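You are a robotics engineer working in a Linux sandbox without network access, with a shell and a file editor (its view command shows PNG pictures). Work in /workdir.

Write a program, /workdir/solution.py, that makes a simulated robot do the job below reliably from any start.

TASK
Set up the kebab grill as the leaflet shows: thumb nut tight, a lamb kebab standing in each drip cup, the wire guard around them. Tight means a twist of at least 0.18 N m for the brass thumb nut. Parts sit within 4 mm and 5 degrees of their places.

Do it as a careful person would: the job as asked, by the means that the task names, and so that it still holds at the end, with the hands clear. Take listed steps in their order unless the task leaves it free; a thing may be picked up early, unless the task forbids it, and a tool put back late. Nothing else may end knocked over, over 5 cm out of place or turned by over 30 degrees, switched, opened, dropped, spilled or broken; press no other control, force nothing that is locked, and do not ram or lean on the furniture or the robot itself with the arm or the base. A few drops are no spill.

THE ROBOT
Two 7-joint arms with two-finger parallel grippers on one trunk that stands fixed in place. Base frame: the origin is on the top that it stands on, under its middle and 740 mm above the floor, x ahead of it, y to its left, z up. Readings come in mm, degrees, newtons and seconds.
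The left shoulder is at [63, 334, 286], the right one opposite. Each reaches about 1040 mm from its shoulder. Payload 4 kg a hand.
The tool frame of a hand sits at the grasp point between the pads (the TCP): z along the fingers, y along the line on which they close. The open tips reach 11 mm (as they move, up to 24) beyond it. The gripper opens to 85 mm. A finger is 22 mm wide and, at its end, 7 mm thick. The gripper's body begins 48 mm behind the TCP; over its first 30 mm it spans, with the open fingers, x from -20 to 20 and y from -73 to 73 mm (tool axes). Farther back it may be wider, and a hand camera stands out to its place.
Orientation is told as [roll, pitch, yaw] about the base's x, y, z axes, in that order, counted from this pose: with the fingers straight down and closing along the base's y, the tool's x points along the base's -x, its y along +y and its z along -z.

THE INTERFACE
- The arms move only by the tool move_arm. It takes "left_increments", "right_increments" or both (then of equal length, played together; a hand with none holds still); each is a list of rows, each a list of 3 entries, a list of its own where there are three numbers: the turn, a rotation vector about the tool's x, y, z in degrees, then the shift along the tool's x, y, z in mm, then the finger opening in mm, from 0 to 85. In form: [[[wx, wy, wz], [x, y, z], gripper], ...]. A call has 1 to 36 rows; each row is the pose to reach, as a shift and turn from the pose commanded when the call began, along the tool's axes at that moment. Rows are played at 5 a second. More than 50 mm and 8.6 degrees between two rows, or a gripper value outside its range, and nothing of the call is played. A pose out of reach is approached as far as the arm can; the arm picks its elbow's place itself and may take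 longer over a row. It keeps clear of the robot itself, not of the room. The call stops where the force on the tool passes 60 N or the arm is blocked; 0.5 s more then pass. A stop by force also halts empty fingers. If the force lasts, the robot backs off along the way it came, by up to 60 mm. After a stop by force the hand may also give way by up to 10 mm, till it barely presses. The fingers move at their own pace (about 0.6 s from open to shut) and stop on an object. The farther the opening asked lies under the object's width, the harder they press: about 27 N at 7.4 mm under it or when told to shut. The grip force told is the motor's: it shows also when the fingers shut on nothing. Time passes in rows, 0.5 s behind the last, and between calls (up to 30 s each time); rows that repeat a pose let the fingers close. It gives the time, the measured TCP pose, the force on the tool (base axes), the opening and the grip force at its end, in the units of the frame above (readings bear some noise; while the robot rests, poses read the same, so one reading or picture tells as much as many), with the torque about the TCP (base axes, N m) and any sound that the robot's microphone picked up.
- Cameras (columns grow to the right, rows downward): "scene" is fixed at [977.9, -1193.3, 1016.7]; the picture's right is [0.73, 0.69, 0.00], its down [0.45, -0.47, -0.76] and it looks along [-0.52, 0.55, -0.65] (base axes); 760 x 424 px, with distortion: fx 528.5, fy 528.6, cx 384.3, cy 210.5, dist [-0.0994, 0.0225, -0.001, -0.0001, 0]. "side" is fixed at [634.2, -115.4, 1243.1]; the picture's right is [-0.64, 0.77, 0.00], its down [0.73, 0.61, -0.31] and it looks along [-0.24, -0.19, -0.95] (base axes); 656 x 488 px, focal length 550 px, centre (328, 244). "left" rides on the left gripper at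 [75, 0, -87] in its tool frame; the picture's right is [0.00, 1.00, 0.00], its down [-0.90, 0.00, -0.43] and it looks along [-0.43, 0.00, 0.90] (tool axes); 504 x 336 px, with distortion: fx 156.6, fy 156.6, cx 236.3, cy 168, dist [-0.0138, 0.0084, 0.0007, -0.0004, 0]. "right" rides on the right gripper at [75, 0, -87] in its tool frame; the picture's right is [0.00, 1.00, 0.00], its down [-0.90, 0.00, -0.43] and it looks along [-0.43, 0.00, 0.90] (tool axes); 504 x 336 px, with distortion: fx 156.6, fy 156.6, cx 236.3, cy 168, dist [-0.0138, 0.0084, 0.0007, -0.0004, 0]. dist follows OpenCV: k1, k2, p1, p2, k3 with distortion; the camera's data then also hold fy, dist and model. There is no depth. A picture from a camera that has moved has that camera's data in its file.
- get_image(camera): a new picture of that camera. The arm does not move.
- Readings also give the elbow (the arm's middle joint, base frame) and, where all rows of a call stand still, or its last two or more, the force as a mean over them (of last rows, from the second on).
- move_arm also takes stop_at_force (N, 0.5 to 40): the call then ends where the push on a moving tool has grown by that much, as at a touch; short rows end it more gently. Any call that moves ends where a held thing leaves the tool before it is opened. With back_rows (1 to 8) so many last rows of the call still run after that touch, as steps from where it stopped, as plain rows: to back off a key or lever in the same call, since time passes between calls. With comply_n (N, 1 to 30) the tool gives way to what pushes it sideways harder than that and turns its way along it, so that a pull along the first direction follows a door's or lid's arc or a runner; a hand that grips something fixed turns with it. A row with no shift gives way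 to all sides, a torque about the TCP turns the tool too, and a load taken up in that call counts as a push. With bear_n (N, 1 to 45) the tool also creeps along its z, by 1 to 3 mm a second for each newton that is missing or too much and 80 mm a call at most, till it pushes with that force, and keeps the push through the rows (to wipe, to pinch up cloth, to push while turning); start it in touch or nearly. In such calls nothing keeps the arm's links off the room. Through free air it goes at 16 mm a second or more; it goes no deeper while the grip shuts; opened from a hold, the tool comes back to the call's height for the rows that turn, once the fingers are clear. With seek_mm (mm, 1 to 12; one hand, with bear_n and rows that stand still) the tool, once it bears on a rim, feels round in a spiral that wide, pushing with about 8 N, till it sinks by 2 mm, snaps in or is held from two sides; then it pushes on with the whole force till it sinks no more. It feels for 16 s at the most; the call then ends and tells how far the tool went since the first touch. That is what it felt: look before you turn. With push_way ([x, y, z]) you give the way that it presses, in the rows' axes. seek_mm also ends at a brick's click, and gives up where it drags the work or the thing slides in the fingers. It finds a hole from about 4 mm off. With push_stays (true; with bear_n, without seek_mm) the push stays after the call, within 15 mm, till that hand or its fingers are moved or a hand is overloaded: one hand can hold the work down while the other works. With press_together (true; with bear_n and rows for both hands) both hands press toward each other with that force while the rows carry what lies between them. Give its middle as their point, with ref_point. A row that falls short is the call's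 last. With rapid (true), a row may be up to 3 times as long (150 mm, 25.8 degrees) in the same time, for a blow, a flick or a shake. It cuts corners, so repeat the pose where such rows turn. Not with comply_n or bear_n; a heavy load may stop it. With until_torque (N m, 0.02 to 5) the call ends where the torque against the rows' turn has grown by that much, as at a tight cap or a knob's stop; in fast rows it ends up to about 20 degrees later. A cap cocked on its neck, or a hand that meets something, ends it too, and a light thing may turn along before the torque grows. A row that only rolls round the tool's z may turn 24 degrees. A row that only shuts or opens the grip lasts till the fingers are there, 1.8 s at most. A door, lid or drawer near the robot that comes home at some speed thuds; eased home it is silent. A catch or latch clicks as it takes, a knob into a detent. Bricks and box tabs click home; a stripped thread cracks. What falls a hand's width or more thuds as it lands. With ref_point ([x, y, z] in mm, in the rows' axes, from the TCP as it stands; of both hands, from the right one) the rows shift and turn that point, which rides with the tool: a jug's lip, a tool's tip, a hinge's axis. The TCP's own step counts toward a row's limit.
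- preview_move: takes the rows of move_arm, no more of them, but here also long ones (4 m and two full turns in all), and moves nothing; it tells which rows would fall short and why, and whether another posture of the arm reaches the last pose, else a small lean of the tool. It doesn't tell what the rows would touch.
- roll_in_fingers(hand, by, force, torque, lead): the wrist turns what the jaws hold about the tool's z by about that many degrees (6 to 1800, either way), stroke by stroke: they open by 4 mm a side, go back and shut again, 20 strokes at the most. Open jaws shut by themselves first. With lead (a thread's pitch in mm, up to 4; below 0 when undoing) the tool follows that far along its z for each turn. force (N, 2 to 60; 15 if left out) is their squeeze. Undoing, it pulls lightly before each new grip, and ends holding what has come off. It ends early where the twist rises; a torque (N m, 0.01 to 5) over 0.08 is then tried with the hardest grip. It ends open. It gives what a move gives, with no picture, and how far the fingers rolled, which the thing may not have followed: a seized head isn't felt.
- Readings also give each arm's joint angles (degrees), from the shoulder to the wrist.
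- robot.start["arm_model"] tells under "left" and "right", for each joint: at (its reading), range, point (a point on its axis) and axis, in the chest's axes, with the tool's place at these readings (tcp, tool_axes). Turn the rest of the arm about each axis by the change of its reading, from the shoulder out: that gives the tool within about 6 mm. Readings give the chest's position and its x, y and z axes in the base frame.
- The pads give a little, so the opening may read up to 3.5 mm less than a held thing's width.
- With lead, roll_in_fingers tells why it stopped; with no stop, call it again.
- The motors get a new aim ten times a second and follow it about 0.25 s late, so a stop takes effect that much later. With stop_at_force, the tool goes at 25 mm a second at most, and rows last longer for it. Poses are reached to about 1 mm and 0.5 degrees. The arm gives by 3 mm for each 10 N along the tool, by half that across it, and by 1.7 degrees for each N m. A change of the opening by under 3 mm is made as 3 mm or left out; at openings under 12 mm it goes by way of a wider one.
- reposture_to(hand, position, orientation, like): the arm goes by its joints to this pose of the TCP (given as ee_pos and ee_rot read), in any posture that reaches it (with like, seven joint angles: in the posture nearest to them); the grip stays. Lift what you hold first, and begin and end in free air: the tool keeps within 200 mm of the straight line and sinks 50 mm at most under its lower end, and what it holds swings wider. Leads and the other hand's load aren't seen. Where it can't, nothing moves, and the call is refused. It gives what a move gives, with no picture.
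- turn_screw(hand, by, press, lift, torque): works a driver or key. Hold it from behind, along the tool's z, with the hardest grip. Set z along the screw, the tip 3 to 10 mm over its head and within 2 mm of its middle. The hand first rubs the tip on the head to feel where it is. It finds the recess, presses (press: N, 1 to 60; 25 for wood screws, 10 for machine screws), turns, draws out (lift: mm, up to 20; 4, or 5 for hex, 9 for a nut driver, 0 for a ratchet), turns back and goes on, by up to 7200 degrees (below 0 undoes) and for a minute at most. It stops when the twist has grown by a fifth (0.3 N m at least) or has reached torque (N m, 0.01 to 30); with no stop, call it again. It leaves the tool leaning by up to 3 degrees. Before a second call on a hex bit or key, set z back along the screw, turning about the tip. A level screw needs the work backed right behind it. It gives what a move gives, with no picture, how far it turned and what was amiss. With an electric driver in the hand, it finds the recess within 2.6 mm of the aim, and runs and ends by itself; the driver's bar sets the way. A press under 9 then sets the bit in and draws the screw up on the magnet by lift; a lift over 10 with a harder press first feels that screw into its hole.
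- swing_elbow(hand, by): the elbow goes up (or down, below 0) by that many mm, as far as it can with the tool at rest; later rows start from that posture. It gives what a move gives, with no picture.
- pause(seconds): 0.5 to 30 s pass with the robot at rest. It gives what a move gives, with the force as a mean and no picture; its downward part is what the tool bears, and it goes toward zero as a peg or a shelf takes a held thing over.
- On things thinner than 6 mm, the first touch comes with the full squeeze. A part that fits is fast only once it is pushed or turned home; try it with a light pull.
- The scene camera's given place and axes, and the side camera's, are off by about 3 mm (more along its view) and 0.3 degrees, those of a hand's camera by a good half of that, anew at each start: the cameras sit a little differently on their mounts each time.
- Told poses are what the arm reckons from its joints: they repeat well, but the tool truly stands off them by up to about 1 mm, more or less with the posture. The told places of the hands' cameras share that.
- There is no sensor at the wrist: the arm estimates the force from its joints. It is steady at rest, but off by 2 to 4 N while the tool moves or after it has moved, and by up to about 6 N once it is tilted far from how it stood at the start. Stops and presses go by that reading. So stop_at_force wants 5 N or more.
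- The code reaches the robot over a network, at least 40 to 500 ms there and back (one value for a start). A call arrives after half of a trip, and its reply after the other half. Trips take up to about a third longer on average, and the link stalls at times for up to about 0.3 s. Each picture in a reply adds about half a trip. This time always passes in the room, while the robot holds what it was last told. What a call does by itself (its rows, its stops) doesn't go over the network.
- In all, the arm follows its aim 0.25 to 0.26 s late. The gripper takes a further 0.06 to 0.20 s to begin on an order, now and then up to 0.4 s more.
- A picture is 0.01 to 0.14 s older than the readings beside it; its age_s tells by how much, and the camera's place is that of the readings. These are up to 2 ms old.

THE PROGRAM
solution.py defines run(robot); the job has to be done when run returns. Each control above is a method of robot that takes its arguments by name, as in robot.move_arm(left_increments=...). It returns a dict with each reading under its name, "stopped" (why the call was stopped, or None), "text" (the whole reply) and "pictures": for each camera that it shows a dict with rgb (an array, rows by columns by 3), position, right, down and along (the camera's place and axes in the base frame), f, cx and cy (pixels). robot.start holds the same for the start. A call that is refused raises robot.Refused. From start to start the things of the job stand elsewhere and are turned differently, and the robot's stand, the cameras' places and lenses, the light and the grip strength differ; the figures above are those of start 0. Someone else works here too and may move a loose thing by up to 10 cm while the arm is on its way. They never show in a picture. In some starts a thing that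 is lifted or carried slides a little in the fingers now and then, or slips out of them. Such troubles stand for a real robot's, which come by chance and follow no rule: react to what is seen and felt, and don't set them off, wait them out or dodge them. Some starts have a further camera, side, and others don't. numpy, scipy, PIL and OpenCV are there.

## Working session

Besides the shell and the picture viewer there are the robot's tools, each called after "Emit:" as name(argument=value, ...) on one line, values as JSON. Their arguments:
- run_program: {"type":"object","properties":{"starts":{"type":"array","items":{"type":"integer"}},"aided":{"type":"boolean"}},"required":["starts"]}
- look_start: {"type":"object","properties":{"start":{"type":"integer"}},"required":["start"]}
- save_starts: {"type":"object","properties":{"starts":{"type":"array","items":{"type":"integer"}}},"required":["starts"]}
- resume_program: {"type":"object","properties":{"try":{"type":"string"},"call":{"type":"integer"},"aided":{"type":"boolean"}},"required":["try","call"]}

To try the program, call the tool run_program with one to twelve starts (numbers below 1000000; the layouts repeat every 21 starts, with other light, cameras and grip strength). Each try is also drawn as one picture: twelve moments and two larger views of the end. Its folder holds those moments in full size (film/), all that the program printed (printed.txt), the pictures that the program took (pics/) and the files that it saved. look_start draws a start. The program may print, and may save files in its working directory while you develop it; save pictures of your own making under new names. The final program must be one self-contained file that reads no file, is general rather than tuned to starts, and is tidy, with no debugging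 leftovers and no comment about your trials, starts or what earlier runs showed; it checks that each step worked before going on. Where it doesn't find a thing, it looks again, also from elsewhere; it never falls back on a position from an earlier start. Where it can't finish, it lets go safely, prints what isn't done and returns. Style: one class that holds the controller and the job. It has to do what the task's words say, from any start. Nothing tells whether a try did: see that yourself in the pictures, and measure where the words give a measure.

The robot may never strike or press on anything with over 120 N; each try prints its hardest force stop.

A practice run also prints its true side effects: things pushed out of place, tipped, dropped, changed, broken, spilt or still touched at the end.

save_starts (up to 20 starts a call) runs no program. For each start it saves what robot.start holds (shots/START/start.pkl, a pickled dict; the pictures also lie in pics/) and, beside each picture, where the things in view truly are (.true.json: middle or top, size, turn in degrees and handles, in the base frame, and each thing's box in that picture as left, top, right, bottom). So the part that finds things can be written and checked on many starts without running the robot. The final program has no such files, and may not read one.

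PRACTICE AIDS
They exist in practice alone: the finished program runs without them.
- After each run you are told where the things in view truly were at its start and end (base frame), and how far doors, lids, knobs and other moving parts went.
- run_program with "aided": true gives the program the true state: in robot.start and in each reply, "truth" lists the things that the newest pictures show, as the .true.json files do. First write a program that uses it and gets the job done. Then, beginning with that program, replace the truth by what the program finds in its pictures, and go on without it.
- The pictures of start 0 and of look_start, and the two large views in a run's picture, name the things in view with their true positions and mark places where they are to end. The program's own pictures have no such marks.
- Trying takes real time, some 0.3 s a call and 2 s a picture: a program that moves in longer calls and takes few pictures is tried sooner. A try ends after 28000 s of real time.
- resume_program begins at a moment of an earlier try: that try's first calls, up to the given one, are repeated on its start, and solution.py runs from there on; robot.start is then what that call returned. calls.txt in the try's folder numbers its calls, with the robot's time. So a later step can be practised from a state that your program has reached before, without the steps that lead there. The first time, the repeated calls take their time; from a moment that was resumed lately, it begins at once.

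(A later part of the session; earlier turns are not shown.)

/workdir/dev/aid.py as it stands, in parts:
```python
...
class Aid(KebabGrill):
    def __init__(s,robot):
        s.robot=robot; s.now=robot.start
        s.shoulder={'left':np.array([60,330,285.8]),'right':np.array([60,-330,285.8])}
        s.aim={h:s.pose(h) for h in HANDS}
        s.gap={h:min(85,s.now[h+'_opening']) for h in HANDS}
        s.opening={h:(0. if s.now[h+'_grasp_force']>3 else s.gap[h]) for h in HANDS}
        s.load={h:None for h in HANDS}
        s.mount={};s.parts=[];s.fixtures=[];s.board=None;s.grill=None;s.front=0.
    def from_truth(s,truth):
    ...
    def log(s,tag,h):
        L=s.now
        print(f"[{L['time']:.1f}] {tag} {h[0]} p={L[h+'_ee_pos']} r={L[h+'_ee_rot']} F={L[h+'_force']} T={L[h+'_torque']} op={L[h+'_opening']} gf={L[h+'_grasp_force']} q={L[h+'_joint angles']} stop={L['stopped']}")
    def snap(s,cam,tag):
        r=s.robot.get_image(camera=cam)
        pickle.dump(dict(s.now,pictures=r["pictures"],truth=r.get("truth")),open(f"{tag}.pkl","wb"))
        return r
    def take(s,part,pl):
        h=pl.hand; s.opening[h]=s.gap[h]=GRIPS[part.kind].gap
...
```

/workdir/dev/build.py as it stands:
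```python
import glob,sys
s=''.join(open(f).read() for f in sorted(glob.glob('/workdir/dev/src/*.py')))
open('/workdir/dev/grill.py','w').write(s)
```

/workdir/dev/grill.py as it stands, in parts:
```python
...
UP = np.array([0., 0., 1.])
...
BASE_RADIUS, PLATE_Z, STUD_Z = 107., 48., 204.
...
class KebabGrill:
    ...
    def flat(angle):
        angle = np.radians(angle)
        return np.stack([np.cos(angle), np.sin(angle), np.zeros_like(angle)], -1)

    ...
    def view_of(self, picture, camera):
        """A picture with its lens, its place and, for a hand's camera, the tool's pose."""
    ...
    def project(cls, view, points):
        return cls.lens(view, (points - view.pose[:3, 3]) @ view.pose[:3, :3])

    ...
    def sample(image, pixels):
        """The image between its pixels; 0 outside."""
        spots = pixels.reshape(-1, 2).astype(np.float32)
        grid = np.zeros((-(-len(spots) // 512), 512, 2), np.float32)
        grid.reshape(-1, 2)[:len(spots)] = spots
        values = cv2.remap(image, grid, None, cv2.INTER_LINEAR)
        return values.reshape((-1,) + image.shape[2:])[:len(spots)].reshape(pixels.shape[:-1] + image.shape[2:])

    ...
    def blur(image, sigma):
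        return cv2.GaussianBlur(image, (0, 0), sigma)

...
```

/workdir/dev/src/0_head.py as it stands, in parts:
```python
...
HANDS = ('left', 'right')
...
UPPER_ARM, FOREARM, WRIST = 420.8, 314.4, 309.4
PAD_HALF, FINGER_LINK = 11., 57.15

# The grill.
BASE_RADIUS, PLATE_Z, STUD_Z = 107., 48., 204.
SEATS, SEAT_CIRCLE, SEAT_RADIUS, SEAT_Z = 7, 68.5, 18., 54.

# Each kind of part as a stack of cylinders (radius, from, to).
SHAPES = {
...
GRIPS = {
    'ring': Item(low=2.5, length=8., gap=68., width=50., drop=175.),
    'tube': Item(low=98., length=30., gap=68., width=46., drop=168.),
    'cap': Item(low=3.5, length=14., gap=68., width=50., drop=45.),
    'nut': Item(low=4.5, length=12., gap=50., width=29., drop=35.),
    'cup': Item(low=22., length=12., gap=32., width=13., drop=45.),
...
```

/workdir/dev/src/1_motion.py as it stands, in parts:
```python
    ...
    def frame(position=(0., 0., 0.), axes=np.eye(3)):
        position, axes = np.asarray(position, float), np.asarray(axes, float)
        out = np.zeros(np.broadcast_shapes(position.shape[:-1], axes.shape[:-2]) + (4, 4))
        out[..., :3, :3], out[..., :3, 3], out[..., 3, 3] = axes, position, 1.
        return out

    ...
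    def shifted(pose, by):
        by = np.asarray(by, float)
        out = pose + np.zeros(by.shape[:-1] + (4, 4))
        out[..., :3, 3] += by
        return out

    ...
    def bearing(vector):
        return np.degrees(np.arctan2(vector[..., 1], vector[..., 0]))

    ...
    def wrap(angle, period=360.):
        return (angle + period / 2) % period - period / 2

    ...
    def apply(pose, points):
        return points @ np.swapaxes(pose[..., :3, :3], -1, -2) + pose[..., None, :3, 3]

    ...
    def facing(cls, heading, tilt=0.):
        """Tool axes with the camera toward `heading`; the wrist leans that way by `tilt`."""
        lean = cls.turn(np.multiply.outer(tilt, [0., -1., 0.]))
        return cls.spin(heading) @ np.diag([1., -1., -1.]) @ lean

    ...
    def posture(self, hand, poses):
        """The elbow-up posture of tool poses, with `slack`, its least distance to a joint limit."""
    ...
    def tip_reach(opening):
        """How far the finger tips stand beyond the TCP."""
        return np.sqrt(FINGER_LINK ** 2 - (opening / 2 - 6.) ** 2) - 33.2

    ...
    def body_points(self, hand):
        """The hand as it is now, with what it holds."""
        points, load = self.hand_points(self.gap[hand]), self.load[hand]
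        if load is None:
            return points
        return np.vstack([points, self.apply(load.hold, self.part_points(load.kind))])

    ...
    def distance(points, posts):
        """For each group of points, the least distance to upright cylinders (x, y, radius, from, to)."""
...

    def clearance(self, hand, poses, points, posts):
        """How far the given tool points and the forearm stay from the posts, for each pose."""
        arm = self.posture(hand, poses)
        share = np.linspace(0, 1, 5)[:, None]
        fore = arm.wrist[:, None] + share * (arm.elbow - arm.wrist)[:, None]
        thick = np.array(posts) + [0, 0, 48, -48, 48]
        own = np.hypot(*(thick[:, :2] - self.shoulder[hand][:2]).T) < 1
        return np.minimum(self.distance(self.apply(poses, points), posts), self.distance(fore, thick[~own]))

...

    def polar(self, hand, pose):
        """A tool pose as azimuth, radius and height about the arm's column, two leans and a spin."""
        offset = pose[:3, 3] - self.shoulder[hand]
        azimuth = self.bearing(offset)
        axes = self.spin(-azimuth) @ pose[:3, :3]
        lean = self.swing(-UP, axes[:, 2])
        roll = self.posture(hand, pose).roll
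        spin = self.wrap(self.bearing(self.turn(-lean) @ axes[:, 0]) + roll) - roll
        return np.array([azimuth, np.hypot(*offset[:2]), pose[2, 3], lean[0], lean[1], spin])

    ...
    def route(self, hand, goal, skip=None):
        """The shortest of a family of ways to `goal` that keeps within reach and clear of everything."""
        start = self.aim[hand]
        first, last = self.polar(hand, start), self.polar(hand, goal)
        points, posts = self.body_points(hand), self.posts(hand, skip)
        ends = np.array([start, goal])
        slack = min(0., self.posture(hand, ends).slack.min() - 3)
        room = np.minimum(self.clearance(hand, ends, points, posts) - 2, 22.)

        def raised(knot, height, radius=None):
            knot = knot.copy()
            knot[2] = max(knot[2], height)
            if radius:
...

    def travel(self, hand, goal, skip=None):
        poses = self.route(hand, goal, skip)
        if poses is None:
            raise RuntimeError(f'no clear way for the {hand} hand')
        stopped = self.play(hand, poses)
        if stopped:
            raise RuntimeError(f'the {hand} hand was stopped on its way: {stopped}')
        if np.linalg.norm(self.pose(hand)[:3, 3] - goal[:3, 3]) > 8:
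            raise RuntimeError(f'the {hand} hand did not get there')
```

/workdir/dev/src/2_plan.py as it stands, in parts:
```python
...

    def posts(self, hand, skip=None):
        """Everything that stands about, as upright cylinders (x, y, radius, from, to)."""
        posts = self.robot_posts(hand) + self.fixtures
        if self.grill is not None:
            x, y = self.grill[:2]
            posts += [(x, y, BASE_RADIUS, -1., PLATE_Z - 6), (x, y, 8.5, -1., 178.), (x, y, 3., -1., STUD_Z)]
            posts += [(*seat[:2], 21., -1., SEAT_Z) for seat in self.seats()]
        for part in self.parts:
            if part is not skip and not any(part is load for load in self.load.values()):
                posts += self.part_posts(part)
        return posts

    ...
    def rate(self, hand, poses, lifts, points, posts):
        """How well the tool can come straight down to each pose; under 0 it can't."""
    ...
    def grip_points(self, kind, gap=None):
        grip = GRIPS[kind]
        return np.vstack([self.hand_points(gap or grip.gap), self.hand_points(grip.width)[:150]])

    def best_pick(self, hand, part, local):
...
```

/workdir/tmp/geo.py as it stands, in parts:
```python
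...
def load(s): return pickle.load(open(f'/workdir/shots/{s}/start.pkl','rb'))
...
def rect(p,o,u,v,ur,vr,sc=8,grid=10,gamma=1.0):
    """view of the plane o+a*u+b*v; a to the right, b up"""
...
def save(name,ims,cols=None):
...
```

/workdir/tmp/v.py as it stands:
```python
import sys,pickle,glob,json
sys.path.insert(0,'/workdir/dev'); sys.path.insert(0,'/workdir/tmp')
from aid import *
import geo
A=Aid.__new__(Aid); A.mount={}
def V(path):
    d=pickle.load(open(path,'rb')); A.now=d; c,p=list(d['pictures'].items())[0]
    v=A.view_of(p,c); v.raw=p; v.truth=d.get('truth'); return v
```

View /workdir/tmp/a.png

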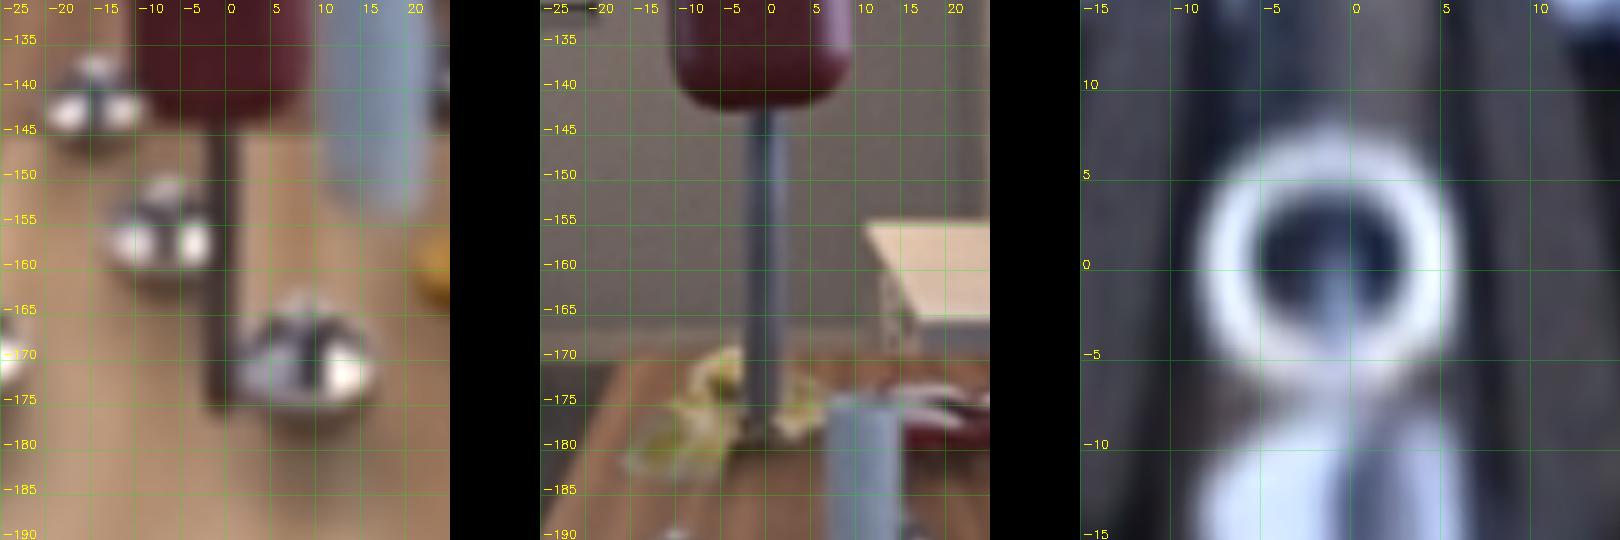

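```bash
cd /workdir; cat > dev/src/4_find.py <<'E'
    # ---------------------------------------------------------------- finding the grill

    @classmethod
    def hue(cls, view, name):
        """How much each pixel looks like the named stuff."""
        if not hasattr(view, name):
            red, green, blue = np.moveaxis(cls.blur(view.rgb, .6), -1, 0)
            if name == 'orange':
                value = np.clip((red - blue) / (red + 12) - .45, 0, .3) / .3 * (green > .25 * red) * (green < .68 * red)
            elif name == 'brass':
                value = np.minimum((red + green) / 2 - blue, 2 * (green - blue)) / (green + 40)
            elif name == 'meat':
                value = np.clip((red - green) / (red + 12) - .35, 0, .2) / .2 * (green < 1.15 * blue + 4)
            elif name == 'warmth':
                value = (red - blue) / (red + blue + 20)
            else:
                value = np.log(red + green + blue + 30)
            setattr(view, name, value.astype(np.float32))
        return getattr(view, name)

    def spot_grill(self, views):
        """The likeliest place of the base, an orange rim round a dark plate, and how well it shows."""
        grid = np.stack(np.meshgrid(np.arange(0., 900., 10.), np.arange(-1100., 1100., 10.), [0.]), -1).reshape(-1, 1, 3)
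        around = self.flat(np.arange(0., 360., 15.))
        total = np.zeros(len(grid))
        for view in views:
            orange = self.blur(self.hue(view, 'orange'), 1.)
            rim, plate, outside = (self.sample(orange, self.project(view, grid + radius * around + z * UP)).mean(axis=1)
                                   for radius, z in ((102., 36.), (42., PLATE_Z), (150., 20.)))
            total += np.maximum(rim - plate - outside, 0)
        return grid[total.argmax(), 0], total.max()

E
python dev/build.py; cat > tmp/t6.py <<'E'
from v import *
for i in range(20):
    st=geo.load(i); A.now=st
    t=[t for c in('scene','side') for t in json.load(open(f'../shots/{i}/pics/000_{c}.true.json'))['things'] if 'base' in t['name']][0]
    out=[]
    for cams in (['scene'],['side'],['left','right'],['scene','left','right']):
        g,s=A.spot_grill([A.view_of(st['pictures'][c],c) for c in cams]); out.append(f"{np.hypot(*(g[:2]-t['centre'][:2])):5.0f} {s:.2f}")
    print(i,' | '.join(out))
E
cd tmp; time python t6.py
```

```text
0    21 0.35 |     5 0.20 |    11 0.33 |    11 0.66
1    18 0.43 |     5 0.26 |     5 0.47 |    11 0.82
2    11 0.46 |    11 0.30 |     7 0.60 |     7 0.97
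3    11 0.28 |   814 0.06 |    11 0.19 |    11 0.47
4    29 0.50 |     7 0.21 |     9 0.49 |     9 0.79
5     5 0.33 |   797 0.06 |     5 0.17 |     5 0.49
6    20 0.44 |     6 0.27 |    11 0.48 |    11 0.83
7    18 0.28 |    11 0.21 |     5 0.45 |     5 0.65
8    21 0.38 |     5 0.19 |    11 0.47 |    21 0.77
9    21 0.48 |     4 0.12 |     6 0.50 |     4 0.76
10    11 0.35 |     5 0.23 |     5 0.51 |     5 0.78
11    18 0.26 |     5 0.18 |     5 0.34 |    18 0.48
12    32 0.32 |    11 0.23 |    18 0.35 |    18 0.42
13     5 0.40 |    11 0.25 |     5 0.57 |     5 0.97
14    11 0.40 |    18 0.18 |     5 0.60 |    11 0.90
15    11 0.40 |   780 0.05 |     5 0.55 |     5 0.80
16    11 0.32 |     5 0.23 |     5 0.43 |    11 0.63
17     6 0.40 |     4 0.22 |    21 0.51 |     6 0.82
18     5 0.32 |     5 0.25 |     5 0.42 |     5 0.74
19     5 0.20 |     5 0.25 |    11 0.37 |    11 0.54
real	0m21.559s
user	0m16.589s
sys	0m5.585s
```

```bash
cd /workdir/tmp; cat > t7.py <<'E'
from v import *
ims=[]
for i,c in ((1,'scene'),(0,'scene'),(19,'scene'),(3,'scene'),(12,'scene')):
    st=geo.load(i); t=[t for c_ in('scene','side') for t in json.load(open(f'../shots/{i}/pics/000_{c_}.true.json'))['things'] if 'base' in t['name']][0]
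    print(i,t['centre'],st['pictures'][c]['position'])
    y=round(t['centre'][1]/100)*100
    ims.append(geo.rect(st['pictures'][c],[0,0,0],[1,0,0],[0,1,0],(-500,700),(y-1100,y+1000),.3,100,.7))
geo.save('a.png',ims)
for i in range(20):
    t=[t for c_ in('scene','side') for t in json.load(open(f'../shots/{i}/pics/000_{c_}.true.json'))['things'] if 'base' in t['name']][0]; print(i,t['centre'][:2],end='; ')
E
python t7.py
```

```text
1 [295.0, -300.0, 102.0] [ 975.3 -913.   833.1]
0 [245.0, -250.0, 102.0] [  977.9 -1193.3  1016.7]
19 [245.0, -250.0, 102.0] [ 1030.9 -1230.6  1580.8]
3 [195.0, 150.0, 102.0] [ 317.8 -449.8 1066.4]
12 [245.0, 600.0, 102.0] [1232.8 1268.5  952.3]
0 [245.0, -250.0]; 1 [295.0, -300.0]; 2 [243.0, -292.0]; 3 [195.0, 150.0]; 4 [343.0, -292.0]; 5 [245.0, 0.0]; 6 [244.0, -301.0]; 7 [295.0, -300.0]; 8 [245.0, -300.0]; 9 [244.0, -309.0]; 10 [345.0, -300.0]; 11 [245.0, 200.0]; 12 [245.0, 600.0]; 13 [345.0, -300.0]; 14 [295.0, -250.0]; 15 [345.0, -300.0]; 16 [245.0, 600.0]; 17 [244.0, -309.0]; 18 [245.0, -240.0]; 19 [245.0, -250.0]; 
```

View /workdir/tmp/a.png

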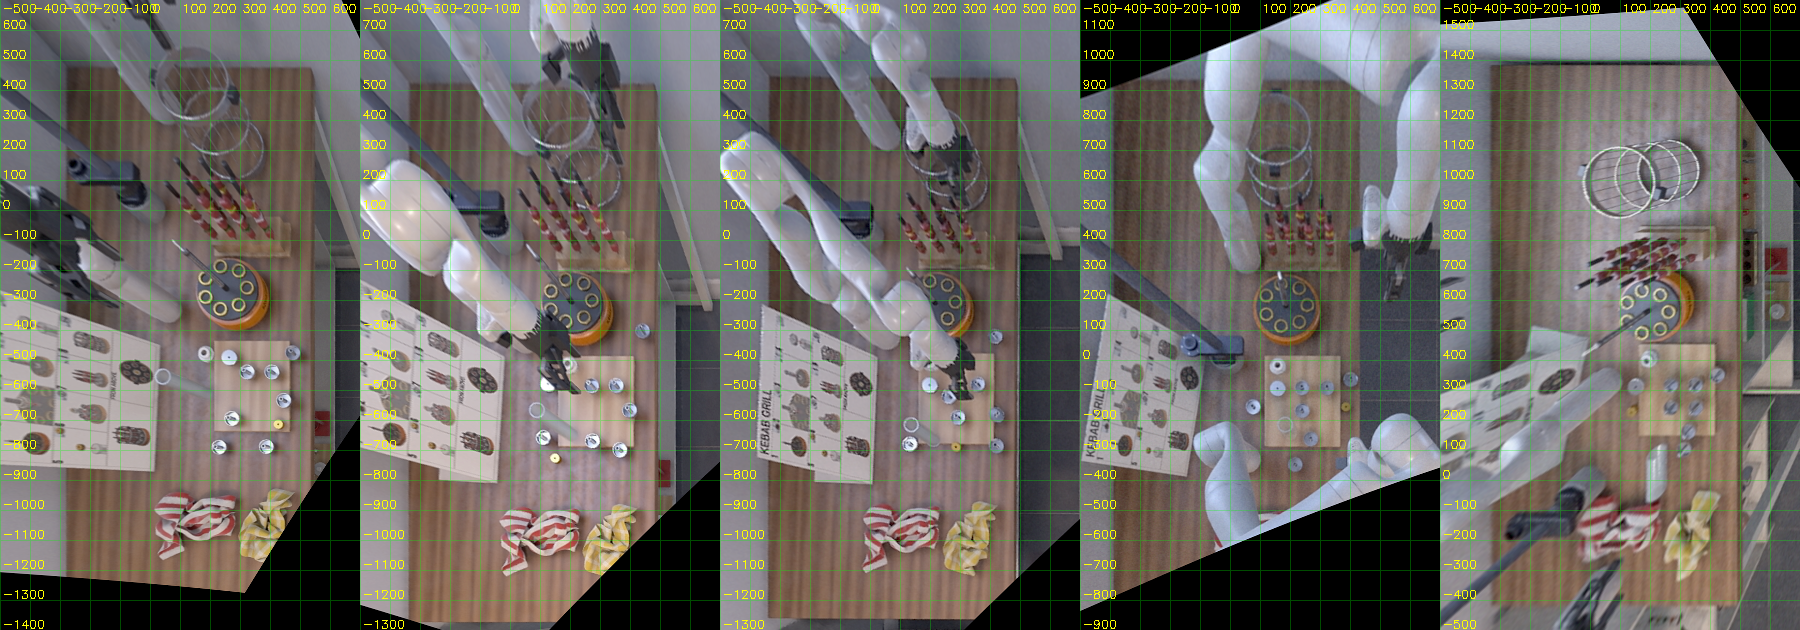

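```bash
cd /workdir/dev/src; python - <<'E'
s=open('1_motion.py').read()
a=s.index("    @classmethod\n    def hand_points"); b=s.index("    @classmethod\n    def part_points")
s=s[:a]+'''    @classmethod
    def finger_boxes(cls, opening):
        """The fingers and their knuckles as boxes (x, y and z ranges) in the tool frame."""
        tip, half, wide = cls.tip_reach(opening), opening / 2, 61 + 12 * np.sqrt(opening / 85)
        finger = np.array([[(-11, 11), (half, half + 6.5), (tip - 7, tip)],
                           [(-11, 11), (half, half + 13.5), (tip - 42, tip - 7)],
                           [(-14, 14), (half + 3, half + 31), (tip - 62, tip - 46)]])
        return [*finger, *(finger * [[1], [-1], [1]]), np.array([(-20, 20), (-wide, wide), (-90, -48)])]

    @staticmethod
    def box_points(box, step):
        grid = np.stack(np.meshgrid(*[np.linspace(a, b, int(np.ceil(abs(b - a) / step)) + 1) for a, b in box],
                                    indexing='ij'), -1)
        inner = np.zeros(grid.shape[:3], bool)
        inner[1:-1, 1:-1, 1:-1] = True
        return grid[~inner]

    @classmethod
    def hand_points(cls, *openings):
        """Points on the outside of the gripper, its camera and the wrist, in the tool frame."""
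        boxes = [box for opening in openings for box in cls.finger_boxes(opening)[:-1]]
        boxes += [cls.finger_boxes(max(openings))[-1], *HAND_BOXES]
        drums = [radius * cls.flat(np.arange(0, 360, 22.5)) + z * UP for radius, z in HAND_DRUMS]
        return np.vstack([cls.box_points(box, 15.) for box in boxes] + drums)

'''+s[b:]
a=s.index("    def clearance("); b=s.index("    def polar(")
s=s[:a]+'''    def fence(self, points):
        """How far points keep inside the work area; the room behind and beside it is unknown."""
        back, right, left = self.area
        x, y, z = np.moveaxis(points, -1, 0)
        over = np.minimum(60 + .45 * z, 180)
        low = np.minimum(x - back, np.minimum(y - right, left - y)) + over
        high = np.minimum(x - min(back - 180, -150), np.minimum(y - min(right - 180, -450), max(left + 180, 450) - y))
        return np.maximum(low, np.minimum(high, z - 320)).min(axis=-1)

    def clearance(self, hand, poses, points, posts):
        """How far the given tool points and the forearm stay from the posts and the fence, for each pose."""
        arm = self.posture(hand, poses)
        fore = arm.wrist[:, None] + np.linspace(0, 1, 5)[:, None] * (arm.elbow - arm.wrist)[:, None]
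        thick = np.array(posts) + [0, 0, 48, -48, 48]
        own = np.hypot(*(thick[:, :2] - self.shoulder[hand][:2]).T) < 1
        points = self.apply(poses, points)
        return np.min([self.distance(points, posts), self.distance(fore, thick[~own]),
                       self.fence(points), self.fence(fore) - 45], axis=0)

    def rest_pose(self, hand):
        """Where a hand waits: high, and well to its own side of the grill."""
        side = np.sign(self.shoulder[hand][1])
        aside = (self.grill[1] - self.shoulder[hand][1]) * side + 500 if self.grill is not None else 0.
        azimuth = side * np.clip(np.degrees(np.arcsin(np.clip(aside / 400, -1, 1))), -20, 70)
        return self.frame(self.shoulder[hand] * [1, 1, 0] + 400 * self.flat(azimuth) + 410 * UP, self.facing(azimuth))

    def robot_posts(self, hand, moving=False):
        """The robot's stand and the other arm as posts; the other arm at rest, unless `hand` is moving now."""
        other = HANDS[hand == 'left']
        pose = self.aim[other] if moving else self.rest_pose(other)
        arm = self.posture(other, pose)
        joints = [self.shoulder[other], arm.elbow, arm.wrist, pose[:3, 3] - 60 * pose[:3, 2]]
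        posts = [(*self.shoulder[side][:2], 62., -1., 350.) for side in HANDS] + STAND
        for start, end, radius in zip(joints, joints[1:], (70., 70., 100.)):
            posts += [(x, y, radius, z - 70, z + 70) for x, y, z in np.linspace(start, end, 5)]
        return posts

'''+s[b:]
s=s.replace("points, posts = self.body_points(hand), self.posts(hand, skip)","points, posts = self.body_points(hand), self.posts(hand, skip, moving=True)")
s=s.replace('''    def travel(self, hand, goal, skip=None):
        poses''','''    def rest(self, hand):
        goal = self.rest_pose(hand)
        if np.linalg.norm(self.aim[hand][:3, 3] - goal[:3, 3]) > 30:
            self.follow(hand, goal)

    def travel(self, hand, goal, skip=None):
        """Bring the other hand to rest and this one to `goal`."""
        self.rest(HANDS[hand == 'left'])
        self.busy = hand
        self.follow(hand, goal, skip)

    def follow(self, hand, goal, skip=None):
        poses''')
open('1_motion.py','w').write(s)
s=open('0_head.py').read()
s=s.replace('''PAD_HALF, FINGER_LINK = 11., 57.15
''','''PAD_HALF, FINGER_LINK = 11., 57.15
CAMERA = np.array([75., 0., -87.])
HAND_BOXES = [((62, 98), (-24, 24), (-118, -83)), ((38, 62), (-15, 15), (-120, -105)),
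              ((-56, -31), (-22, 22), (-125, -82)), ((55, 85), (-45, 45), (-190, -145))]
HAND_DRUMS = [(38, -100), (38, -120), (46, -142), (46, -175), (46, -210), (46, -250), (50, -300)]
STAND = [(0., 0., 50., -1., 130.), (-60., 0., 40., -1., 130.), (-105., 0., 40., -1., 1500.)]
''')
open('0_head.py','w').write(s)
s=open('2_plan.py').read()
s=s.replace("def posts(self, hand, skip=None):","def posts(self, hand, skip=None, moving=False):").replace("self.robot_posts(hand) + self.fixtures","self.robot_posts(hand, moving) + self.fixtures")
s=s.replace('''        grip = GRIPS[kind]
        return np.vstack([self.hand_points(gap or grip.gap), self.hand_points(grip.width)[:150]])
''','''        return self.hand_points(gap or GRIPS[kind].gap, GRIPS[kind].width)
''')
open('2_plan.py','w').write(s)
E
cat >> 3_vision.py <<'E'
    def snap(self, camera):
        return self.view_of(self.robot.get_image(camera=camera)['pictures'][camera], camera)

    def in_sight(self, view):
        """1 for the pixels that the fingers don't cover, else 0."""
        if not hasattr(view, 'sight'):
            view.sight = np.ones(view.rgb.shape[:2], np.float32)
            if view.camera in HANDS:
                for box in self.finger_boxes(np.clip(view.gap, 0, 85)):
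                    pixels = self.project(view, self.apply(view.tool, self.box_points(box, 4.)))
                    pixels = pixels[pixels[:, 0] > -99].round().astype(np.int32)
                    cv2.fillConvexPoly(view.sight, cv2.convexHull(pixels), 0.)
            view.sight = cv2.erode(view.sight, np.ones((3, 3)), borderValue=0)
        return view.sight

    def viewpoint(self, target, distance, hands=HANDS, heading=None, eye=None):
        """A hand and a pose from which its camera looks well down on `target`, or from near `eye`."""
        headings, tilts, rays = (grid.ravel() for grid in np.meshgrid(
            np.arange(0., 360., 15.), [-25., -10., 5., 20., 35.], [0., 12., 22.]))
        axes = self.facing(headings, tilts)
        ray = (axes @ np.c_[-np.sin(np.radians(rays)), 0 * rays, np.cos(np.radians(rays))][..., None])[..., 0]
        poses = self.frame(target - distance * ray - axes @ CAMERA, axes)
        wanted = -UP if eye is None else (target - eye) / np.linalg.norm(target - eye)
        cost = .3 * np.degrees(np.arccos(np.clip(ray @ wanted, -1, 1))) + .1 * abs(rays - 12) + .03 * abs(tilts)
        if heading is not None:
            cost += .15 * abs(self.wrap(headings - heading, 180.))
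        best = None
        for hand in hands:
            lifted = self.shifted(poses, -15 * UP)
            score = self.rate(hand, lifted, [0.], self.body_points(hand), self.posts(hand))
            roll = abs(self.posture(hand, poses).roll - self.posture(hand, self.aim[hand]).roll)
            merit = np.where(score > 0, score - cost - .015 * roll + 3 * (hand == self.busy), -np.inf)
            if merit.max() > (best.merit if best else -np.inf):
                best = Item(merit=merit.max(), hand=hand, pose=poses[merit.argmax()])
        return best

    def look(self, target, distance, **wishes):
        spot = self.viewpoint(target, distance, **wishes)
        if spot is None:
            return None
        self.travel(spot.hand, spot.pose)
        return self.snap(spot.hand)

E
cd /workdir; python dev/build.py; python - <<'E'
s=open('dev/aid.py').read()
s=s.replace("s.mount={};","s.mount={};s.busy=None;s.area=(100.,-600.,300.);")
s=s.replace('''    def snap(s,cam,tag):
        r=s.robot.get_image(camera=cam)
        pickle.dump(dict(s.now,pictures=r["pictures"],truth=r.get("truth")),open(f"{tag}.pkl","wb"))
        return r
''','''    tag='v'; count=0
    def snap(s,cam,tag=None):
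        r=s.robot.get_image(camera=cam); s.count+=1
        pickle.dump(dict(s.now,pictures=r["pictures"],truth=r.get("truth")),open(f"{s.count:03d}_{tag or s.tag}.pkl","wb"))
        v=s.view_of(r['pictures'][cam],cam); v.truth=r.get('truth')
        return v
''')
open('dev/aid.py','w').write(s)
E
cat > solution.py <<'E'
import sys,json
def run(robot):
    sys.path.insert(0,'/workdir/dev')
    from aid import Aid,np,UP,GRIPS,Item,HANDS
    a=Aid(robot); a.from_truth(robot.start['truth']); G=a.grill
    json.dump(robot.start['truth'],open('truth.json','w'))
    a.area=(G[0]-150,G[1]-560,G[1]+560)
    a.fixtures=[(G[0]+x,G[1]+y,120.,-1.,195.) for x,y in ((0,200),(100,200),(0,490))]
    def drift(h):
        e=a.posture(h,a.pose(h)).elbow; return round(float(np.linalg.norm(e-a.now[h+'_elbow'])))
    out=[]
    def attempt(f):
        try: f()
        except RuntimeError as e: out.append(f'{a.tag}: {e}')
    for h in HANDS: attempt(lambda: a.rest(h))
    a.tag='fixed'; a.snap('scene')
    for h in sorted(HANDS,key=lambda h:-np.linalg.norm(G-a.shoulder[h])):
        d=(G-a.shoulder[h])*[1,1,0]; r=np.linalg.norm(d); az=a.bearing(d)
        if r>760: continue
        c=a.shoulder[h]*[1,1,0]+d/r*np.clip(r,270,580)+UP*255
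        a.tag='cal'+h
        for s in (-120,-40,40,120):
            attempt(lambda:(a.travel(h,a.frame(c,a.facing(az+s))),a.snap(h)))
    for y in (490,200,-170,-330,-490):
        a.tag='survey'
        for x in ((-60,90) if y>0 else (-70,110) if y==-330 else (20,)):
            attempt(lambda:a.look(G+[x,y,0],400,heading=0.)); out.append(drift(a.busy))
    for p in a.parts:
        if p.kind=='kebab' : continue
        a.tag=p.kind; c=a.apply(p.pose,np.array([[0,0,65. if p.kind=='tube' else 15.]]))[0]
        for e in ((60,0,150),(-60,0,150)):
            attempt(lambda:a.look(c,260 if p.kind=='tube' else 175,eye=c+e)); out.append(drift(a.busy))
    print(out)
E
```

```text
(no output)
```

Emit:
run_program(starts=[0,12], aided=true)

```text
start 0: the program ran to its end; ended at 188 s after 98 calls; force stops 0; side effects: none; picture: runs/019_start0/film.png
truly, at the start (base frame, mm): orange grill base middle [245.0, -250.0, 102.0], turned 90.0 degrees; ceramic ring middle [215.0, -429.0, 19.0], turned 90.0 degrees; glass tube middle [215.0, -651.0, 75.0], turned 90.0 degrees; tube cap middle [141.0, -486.0, 7.0], turned -152.0 degrees; drip cup middle [381.0, -707.0, 18.0], turned 43.0 degrees; lamb kebab middle [383.0, -79.0, 100.0], turned 90.0 degrees; drip cup middle [418.0, -583.0, 27.0], turned -111.0 degrees; lamb kebab middle [323.0, -82.0, 100.0], turned 140.0 degrees; drip cup middle [375.0, -503.0, 27.0], turned 90.0 degrees; lamb kebab middle [263.0, -79.0, 100.0], turned -170.0 degrees; drip cup middle [455.0, -317.0, 17.0], turned -89.0 degrees; lamb kebab middle [207.0, -83.0, 100.0], turned -120.0 degrees; drip cup middle [298.0, -682.0, 27.0], turned -149.0 degrees; lamb kebab middle [357.0, -31.0, 100.0], turned -70.0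 degrees; drip cup middle [131.0, -666.0, 17.0], turned -108.0 degrees; lamb kebab middle [297.0, -27.0, 100.0], turned -20.0 degrees
truly, at the end (base frame, mm): orange grill base middle [245.0, -250.0, 102.0], turned 90.0 degrees; ceramic ring middle [215.0, -429.0, 19.0], turned 90.0 degrees; glass tube middle [215.0, -651.0, 75.0], turned 90.0 degrees; tube cap middle [141.0, -486.0, 7.0], turned -152.0 degrees; drip cup middle [381.0, -707.0, 18.0], turned 43.0 degrees; lamb kebab middle [383.0, -79.0, 100.0], turned 90.0 degrees; drip cup middle [418.0, -583.0, 27.0], turned -111.0 degrees; lamb kebab middle [323.0, -82.0, 100.0], turned 140.0 degrees; drip cup middle [375.0, -503.0, 27.0], turned 90.0 degrees; lamb kebab middle [263.0, -79.0, 100.0], turned -170.0 degrees; drip cup middle [455.0, -317.0, 17.0], turned -89.0 degrees; lamb kebab middle [207.0, -83.0, 100.0], turned -120.0 degrees; drip cup middle [298.0, -682.0, 27.0], turned -149.0 degrees; lamb kebab middle [357.0, -31.0, 100.0], turned -70.0 degrees; drip cup middle [131.0, -666.0, 17.0], turned -108.0 degrees; lamb kebab middle [297.0, -27.0, 100.0], turned -20.0 degrees
[26, 26, 31, 29, 7, 57, 3, 52, 36, 49, 42, 124, 66, 137, 68, 164, 67, 197, 58, 175, 63, 0, 97, 233, 77, 182]

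start 12: the program ran to its end; ended at 130 s after 67 calls; force stops 0; side effects: none; picture: runs/019_start12/film.png
truly, at the start (base frame, mm): orange grill base middle [245.0, 600.0, 102.0], turned 90.0 degrees; ceramic ring middle [215.0, 421.0, 19.0], turned 90.0 degrees; glass tube middle [242.0, 56.0, 22.0], turned 180.0 degrees; tube cap middle [176.0, 334.0, 17.0], turned -160.0 degrees; drip cup middle [351.0, 197.0, 27.0], turned 145.0 degrees; lamb kebab middle [383.0, 771.0, 100.0], turned 90.0 degrees; drip cup middle [375.0, 273.0, 27.0], turned 90.0 degrees; lamb kebab middle [323.0, 768.0, 100.0], turned 140.0 degrees; drip cup middle [375.0, 347.0, 27.0], turned 90.0 degrees; lamb kebab middle [263.0, 771.0, 100.0], turned -170.0 degrees; drip cup middle [437.0, 369.0, 18.0], turned -15.0 degrees; lamb kebab middle [207.0, 767.0, 100.0], turned -120.0 degrees; drip cup middle [328.0, 127.0, 17.0], turned -170.0 degrees; lamb kebab middle [357.0, 819.0, 100.0], turned -70.0 degrees; drip cup middle [295.0, 273.0, 27.0], turned 90.0 degrees; lamb kebab middle [297.0, 823.0, 100.0], turned -20.0 degrees
truly, at the end (base frame, mm): orange grill base middle [245.0, 600.0, 102.0], turned 90.0 degrees; ceramic ring middle [215.0, 421.0, 19.0], turned 90.0 degrees; glass tube middle [242.0, 56.0, 22.0], turned 180.0 degrees; tube cap middle [176.0, 334.0, 17.0], turned -160.0 degrees; drip cup middle [351.0, 197.0, 27.0], turned 145.0 degrees; lamb kebab middle [383.0, 771.0, 100.0], turned 90.0 degrees; drip cup middle [375.0, 273.0, 27.0], turned 90.0 degrees; lamb kebab middle [323.0, 768.0, 100.0], turned 140.0 degrees; drip cup middle [375.0, 347.0, 27.0], turned 90.0 degrees; lamb kebab middle [263.0, 771.0, 100.0],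 turned -170.0 degrees; drip cup middle [437.0, 369.0, 18.0], turned -15.0 degrees; lamb kebab middle [207.0, 767.0, 100.0], turned -120.0 degrees; drip cup middle [328.0, 127.0, 17.0], turned -170.0 degrees; lamb kebab middle [357.0, 819.0, 100.0], turned -70.0 degrees; drip cup middle [295.0, 273.0, 27.0], turned 90.0 degrees; lamb kebab middle [297.0, 823.0, 100.0], turned -20.0 degrees
[14, 21, 29, 37, 75, 275, 262, 365, 189, 'ring: the left hand did not get there', 208, 284, 102, 304, 'cap: the left hand did not get there', 197, 257, 104, 260, 'cup: the left hand did not get there', 216, 238, 374, 247, 354, 282, 122, 304, 'cup: the left hand did not get there', 184]
```

```bash
cd /workdir; ls; ls dev dev/src tmp runs | head -120; cat dev/src/0_head.py
```

```text
dev
pics
runs
shots
solution.py
start0
tmp
dev:
__pycache__
aid.py
build.py
grill.py
lib0.py
src

dev/src:
0_head.py
1_motion.py
2_plan.py
3_vision.py
4_find.py

runs:
002_start1
003_start1
004_start1
005_start13
006_start13
007_start7
008_start1
008_start14
008_start15
008_start7
009_start1
010_start1
011_start1
012_start1
013_start1
014_start1
015_start1
016_start1
017_start1
018_start1
019_start0
019_start12

tmp:
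a.png
b.png
c.png
geo.py
mont.py
scenes0.png
scenes12.png
scenes18.png
scenes6.png
t1.py
t2.py
t3.py
t4.py
t5.py
t6.py
t7.py
v.py
"""Set up the kebab grill as its leaflet shows.

Lengths are in mm and angles in degrees. Poses are 4x4 frames in the robot's base frame. A part's
frame has its origin in the middle of its foot and z along its axis.
"""
from types import SimpleNamespace as Item

import cv2
import numpy as np
from scipy import ndimage, optimize
from scipy.spatial.transform import Rotation

HANDS = ('left', 'right')
UP = np.array([0., 0., 1.])

# The robot.
UPPER_ARM, FOREARM, WRIST = 420.8, 314.4, 309.4
PAD_HALF, FINGER_LINK = 11., 57.15
CAMERA = np.array([75., 0., -87.])
HAND_BOXES = [((62, 98), (-24, 24), (-118, -83)), ((38, 62), (-15, 15), (-120, -105)),
              ((-56, -31), (-22, 22), (-125, -82)), ((55, 85), (-45, 45), (-190, -145))]
HAND_DRUMS = [(38, -100), (38, -120), (46, -142), (46, -175), (46, -210), (46, -250), (50, -300)]
STAND = [(0., 0., 50., -1., 130.), (-60., 0., 40., -1., 130.), (-105., 0., 40., -1., 1500.)]

# The grill.
BASE_RADIUS, PLATE_Z, STUD_Z = 107., 48., 204.
SEATS, SEAT_CIRCLE, SEAT_RADIUS, SEAT_Z = 7, 68.5, 18., 54.

# Each kind of part as a stack of cylinders (radius, from, to).
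SHAPES = {
    'ring': [(25., 0., 10.), (16.75, 10., 17.)],
    'tube': [(23., 0., 130.)],
    'cap': [(17.5, 0., 6.), (25., 6., 14.)],
    'nut': [(7.5, 0., 4.), (14.5, 4., 16.)],
    'cup': [(15., 0., 8.), (23., 8., 20.), (6.5, 20., 34.)],
    'kebab': [(2.25, 0., 36.), (13.5, 36., 141.), (6.3, 141., 180.)],
    'guard': [(100., 0., 148.)],
}
# How each is gripped: height of the pads' lowest corner over the foot, length of the contact above
# it, finger gap before the grip, width in the grip, and how high it starts over its place.
GRIPS = {
    'ring': Item(low=2.5, length=8., gap=68., width=50., drop=175.),
    'tube': Item(low=98., length=30., gap=68., width=46., drop=168.),
    'cap': Item(low=3.5, length=14., gap=68., width=50., drop=45.),
    'nut': Item(low=4.5, length=12., gap=50., width=29., drop=35.),
    'cup': Item(low=22., length=12., gap=32., width=13., drop=45.),
    'kebab': Item(low=148., length=32., gap=34., width=12.5, drop=45.),
}


class KebabGrill:
    """The controller of the two arms and the job that they do."""
```

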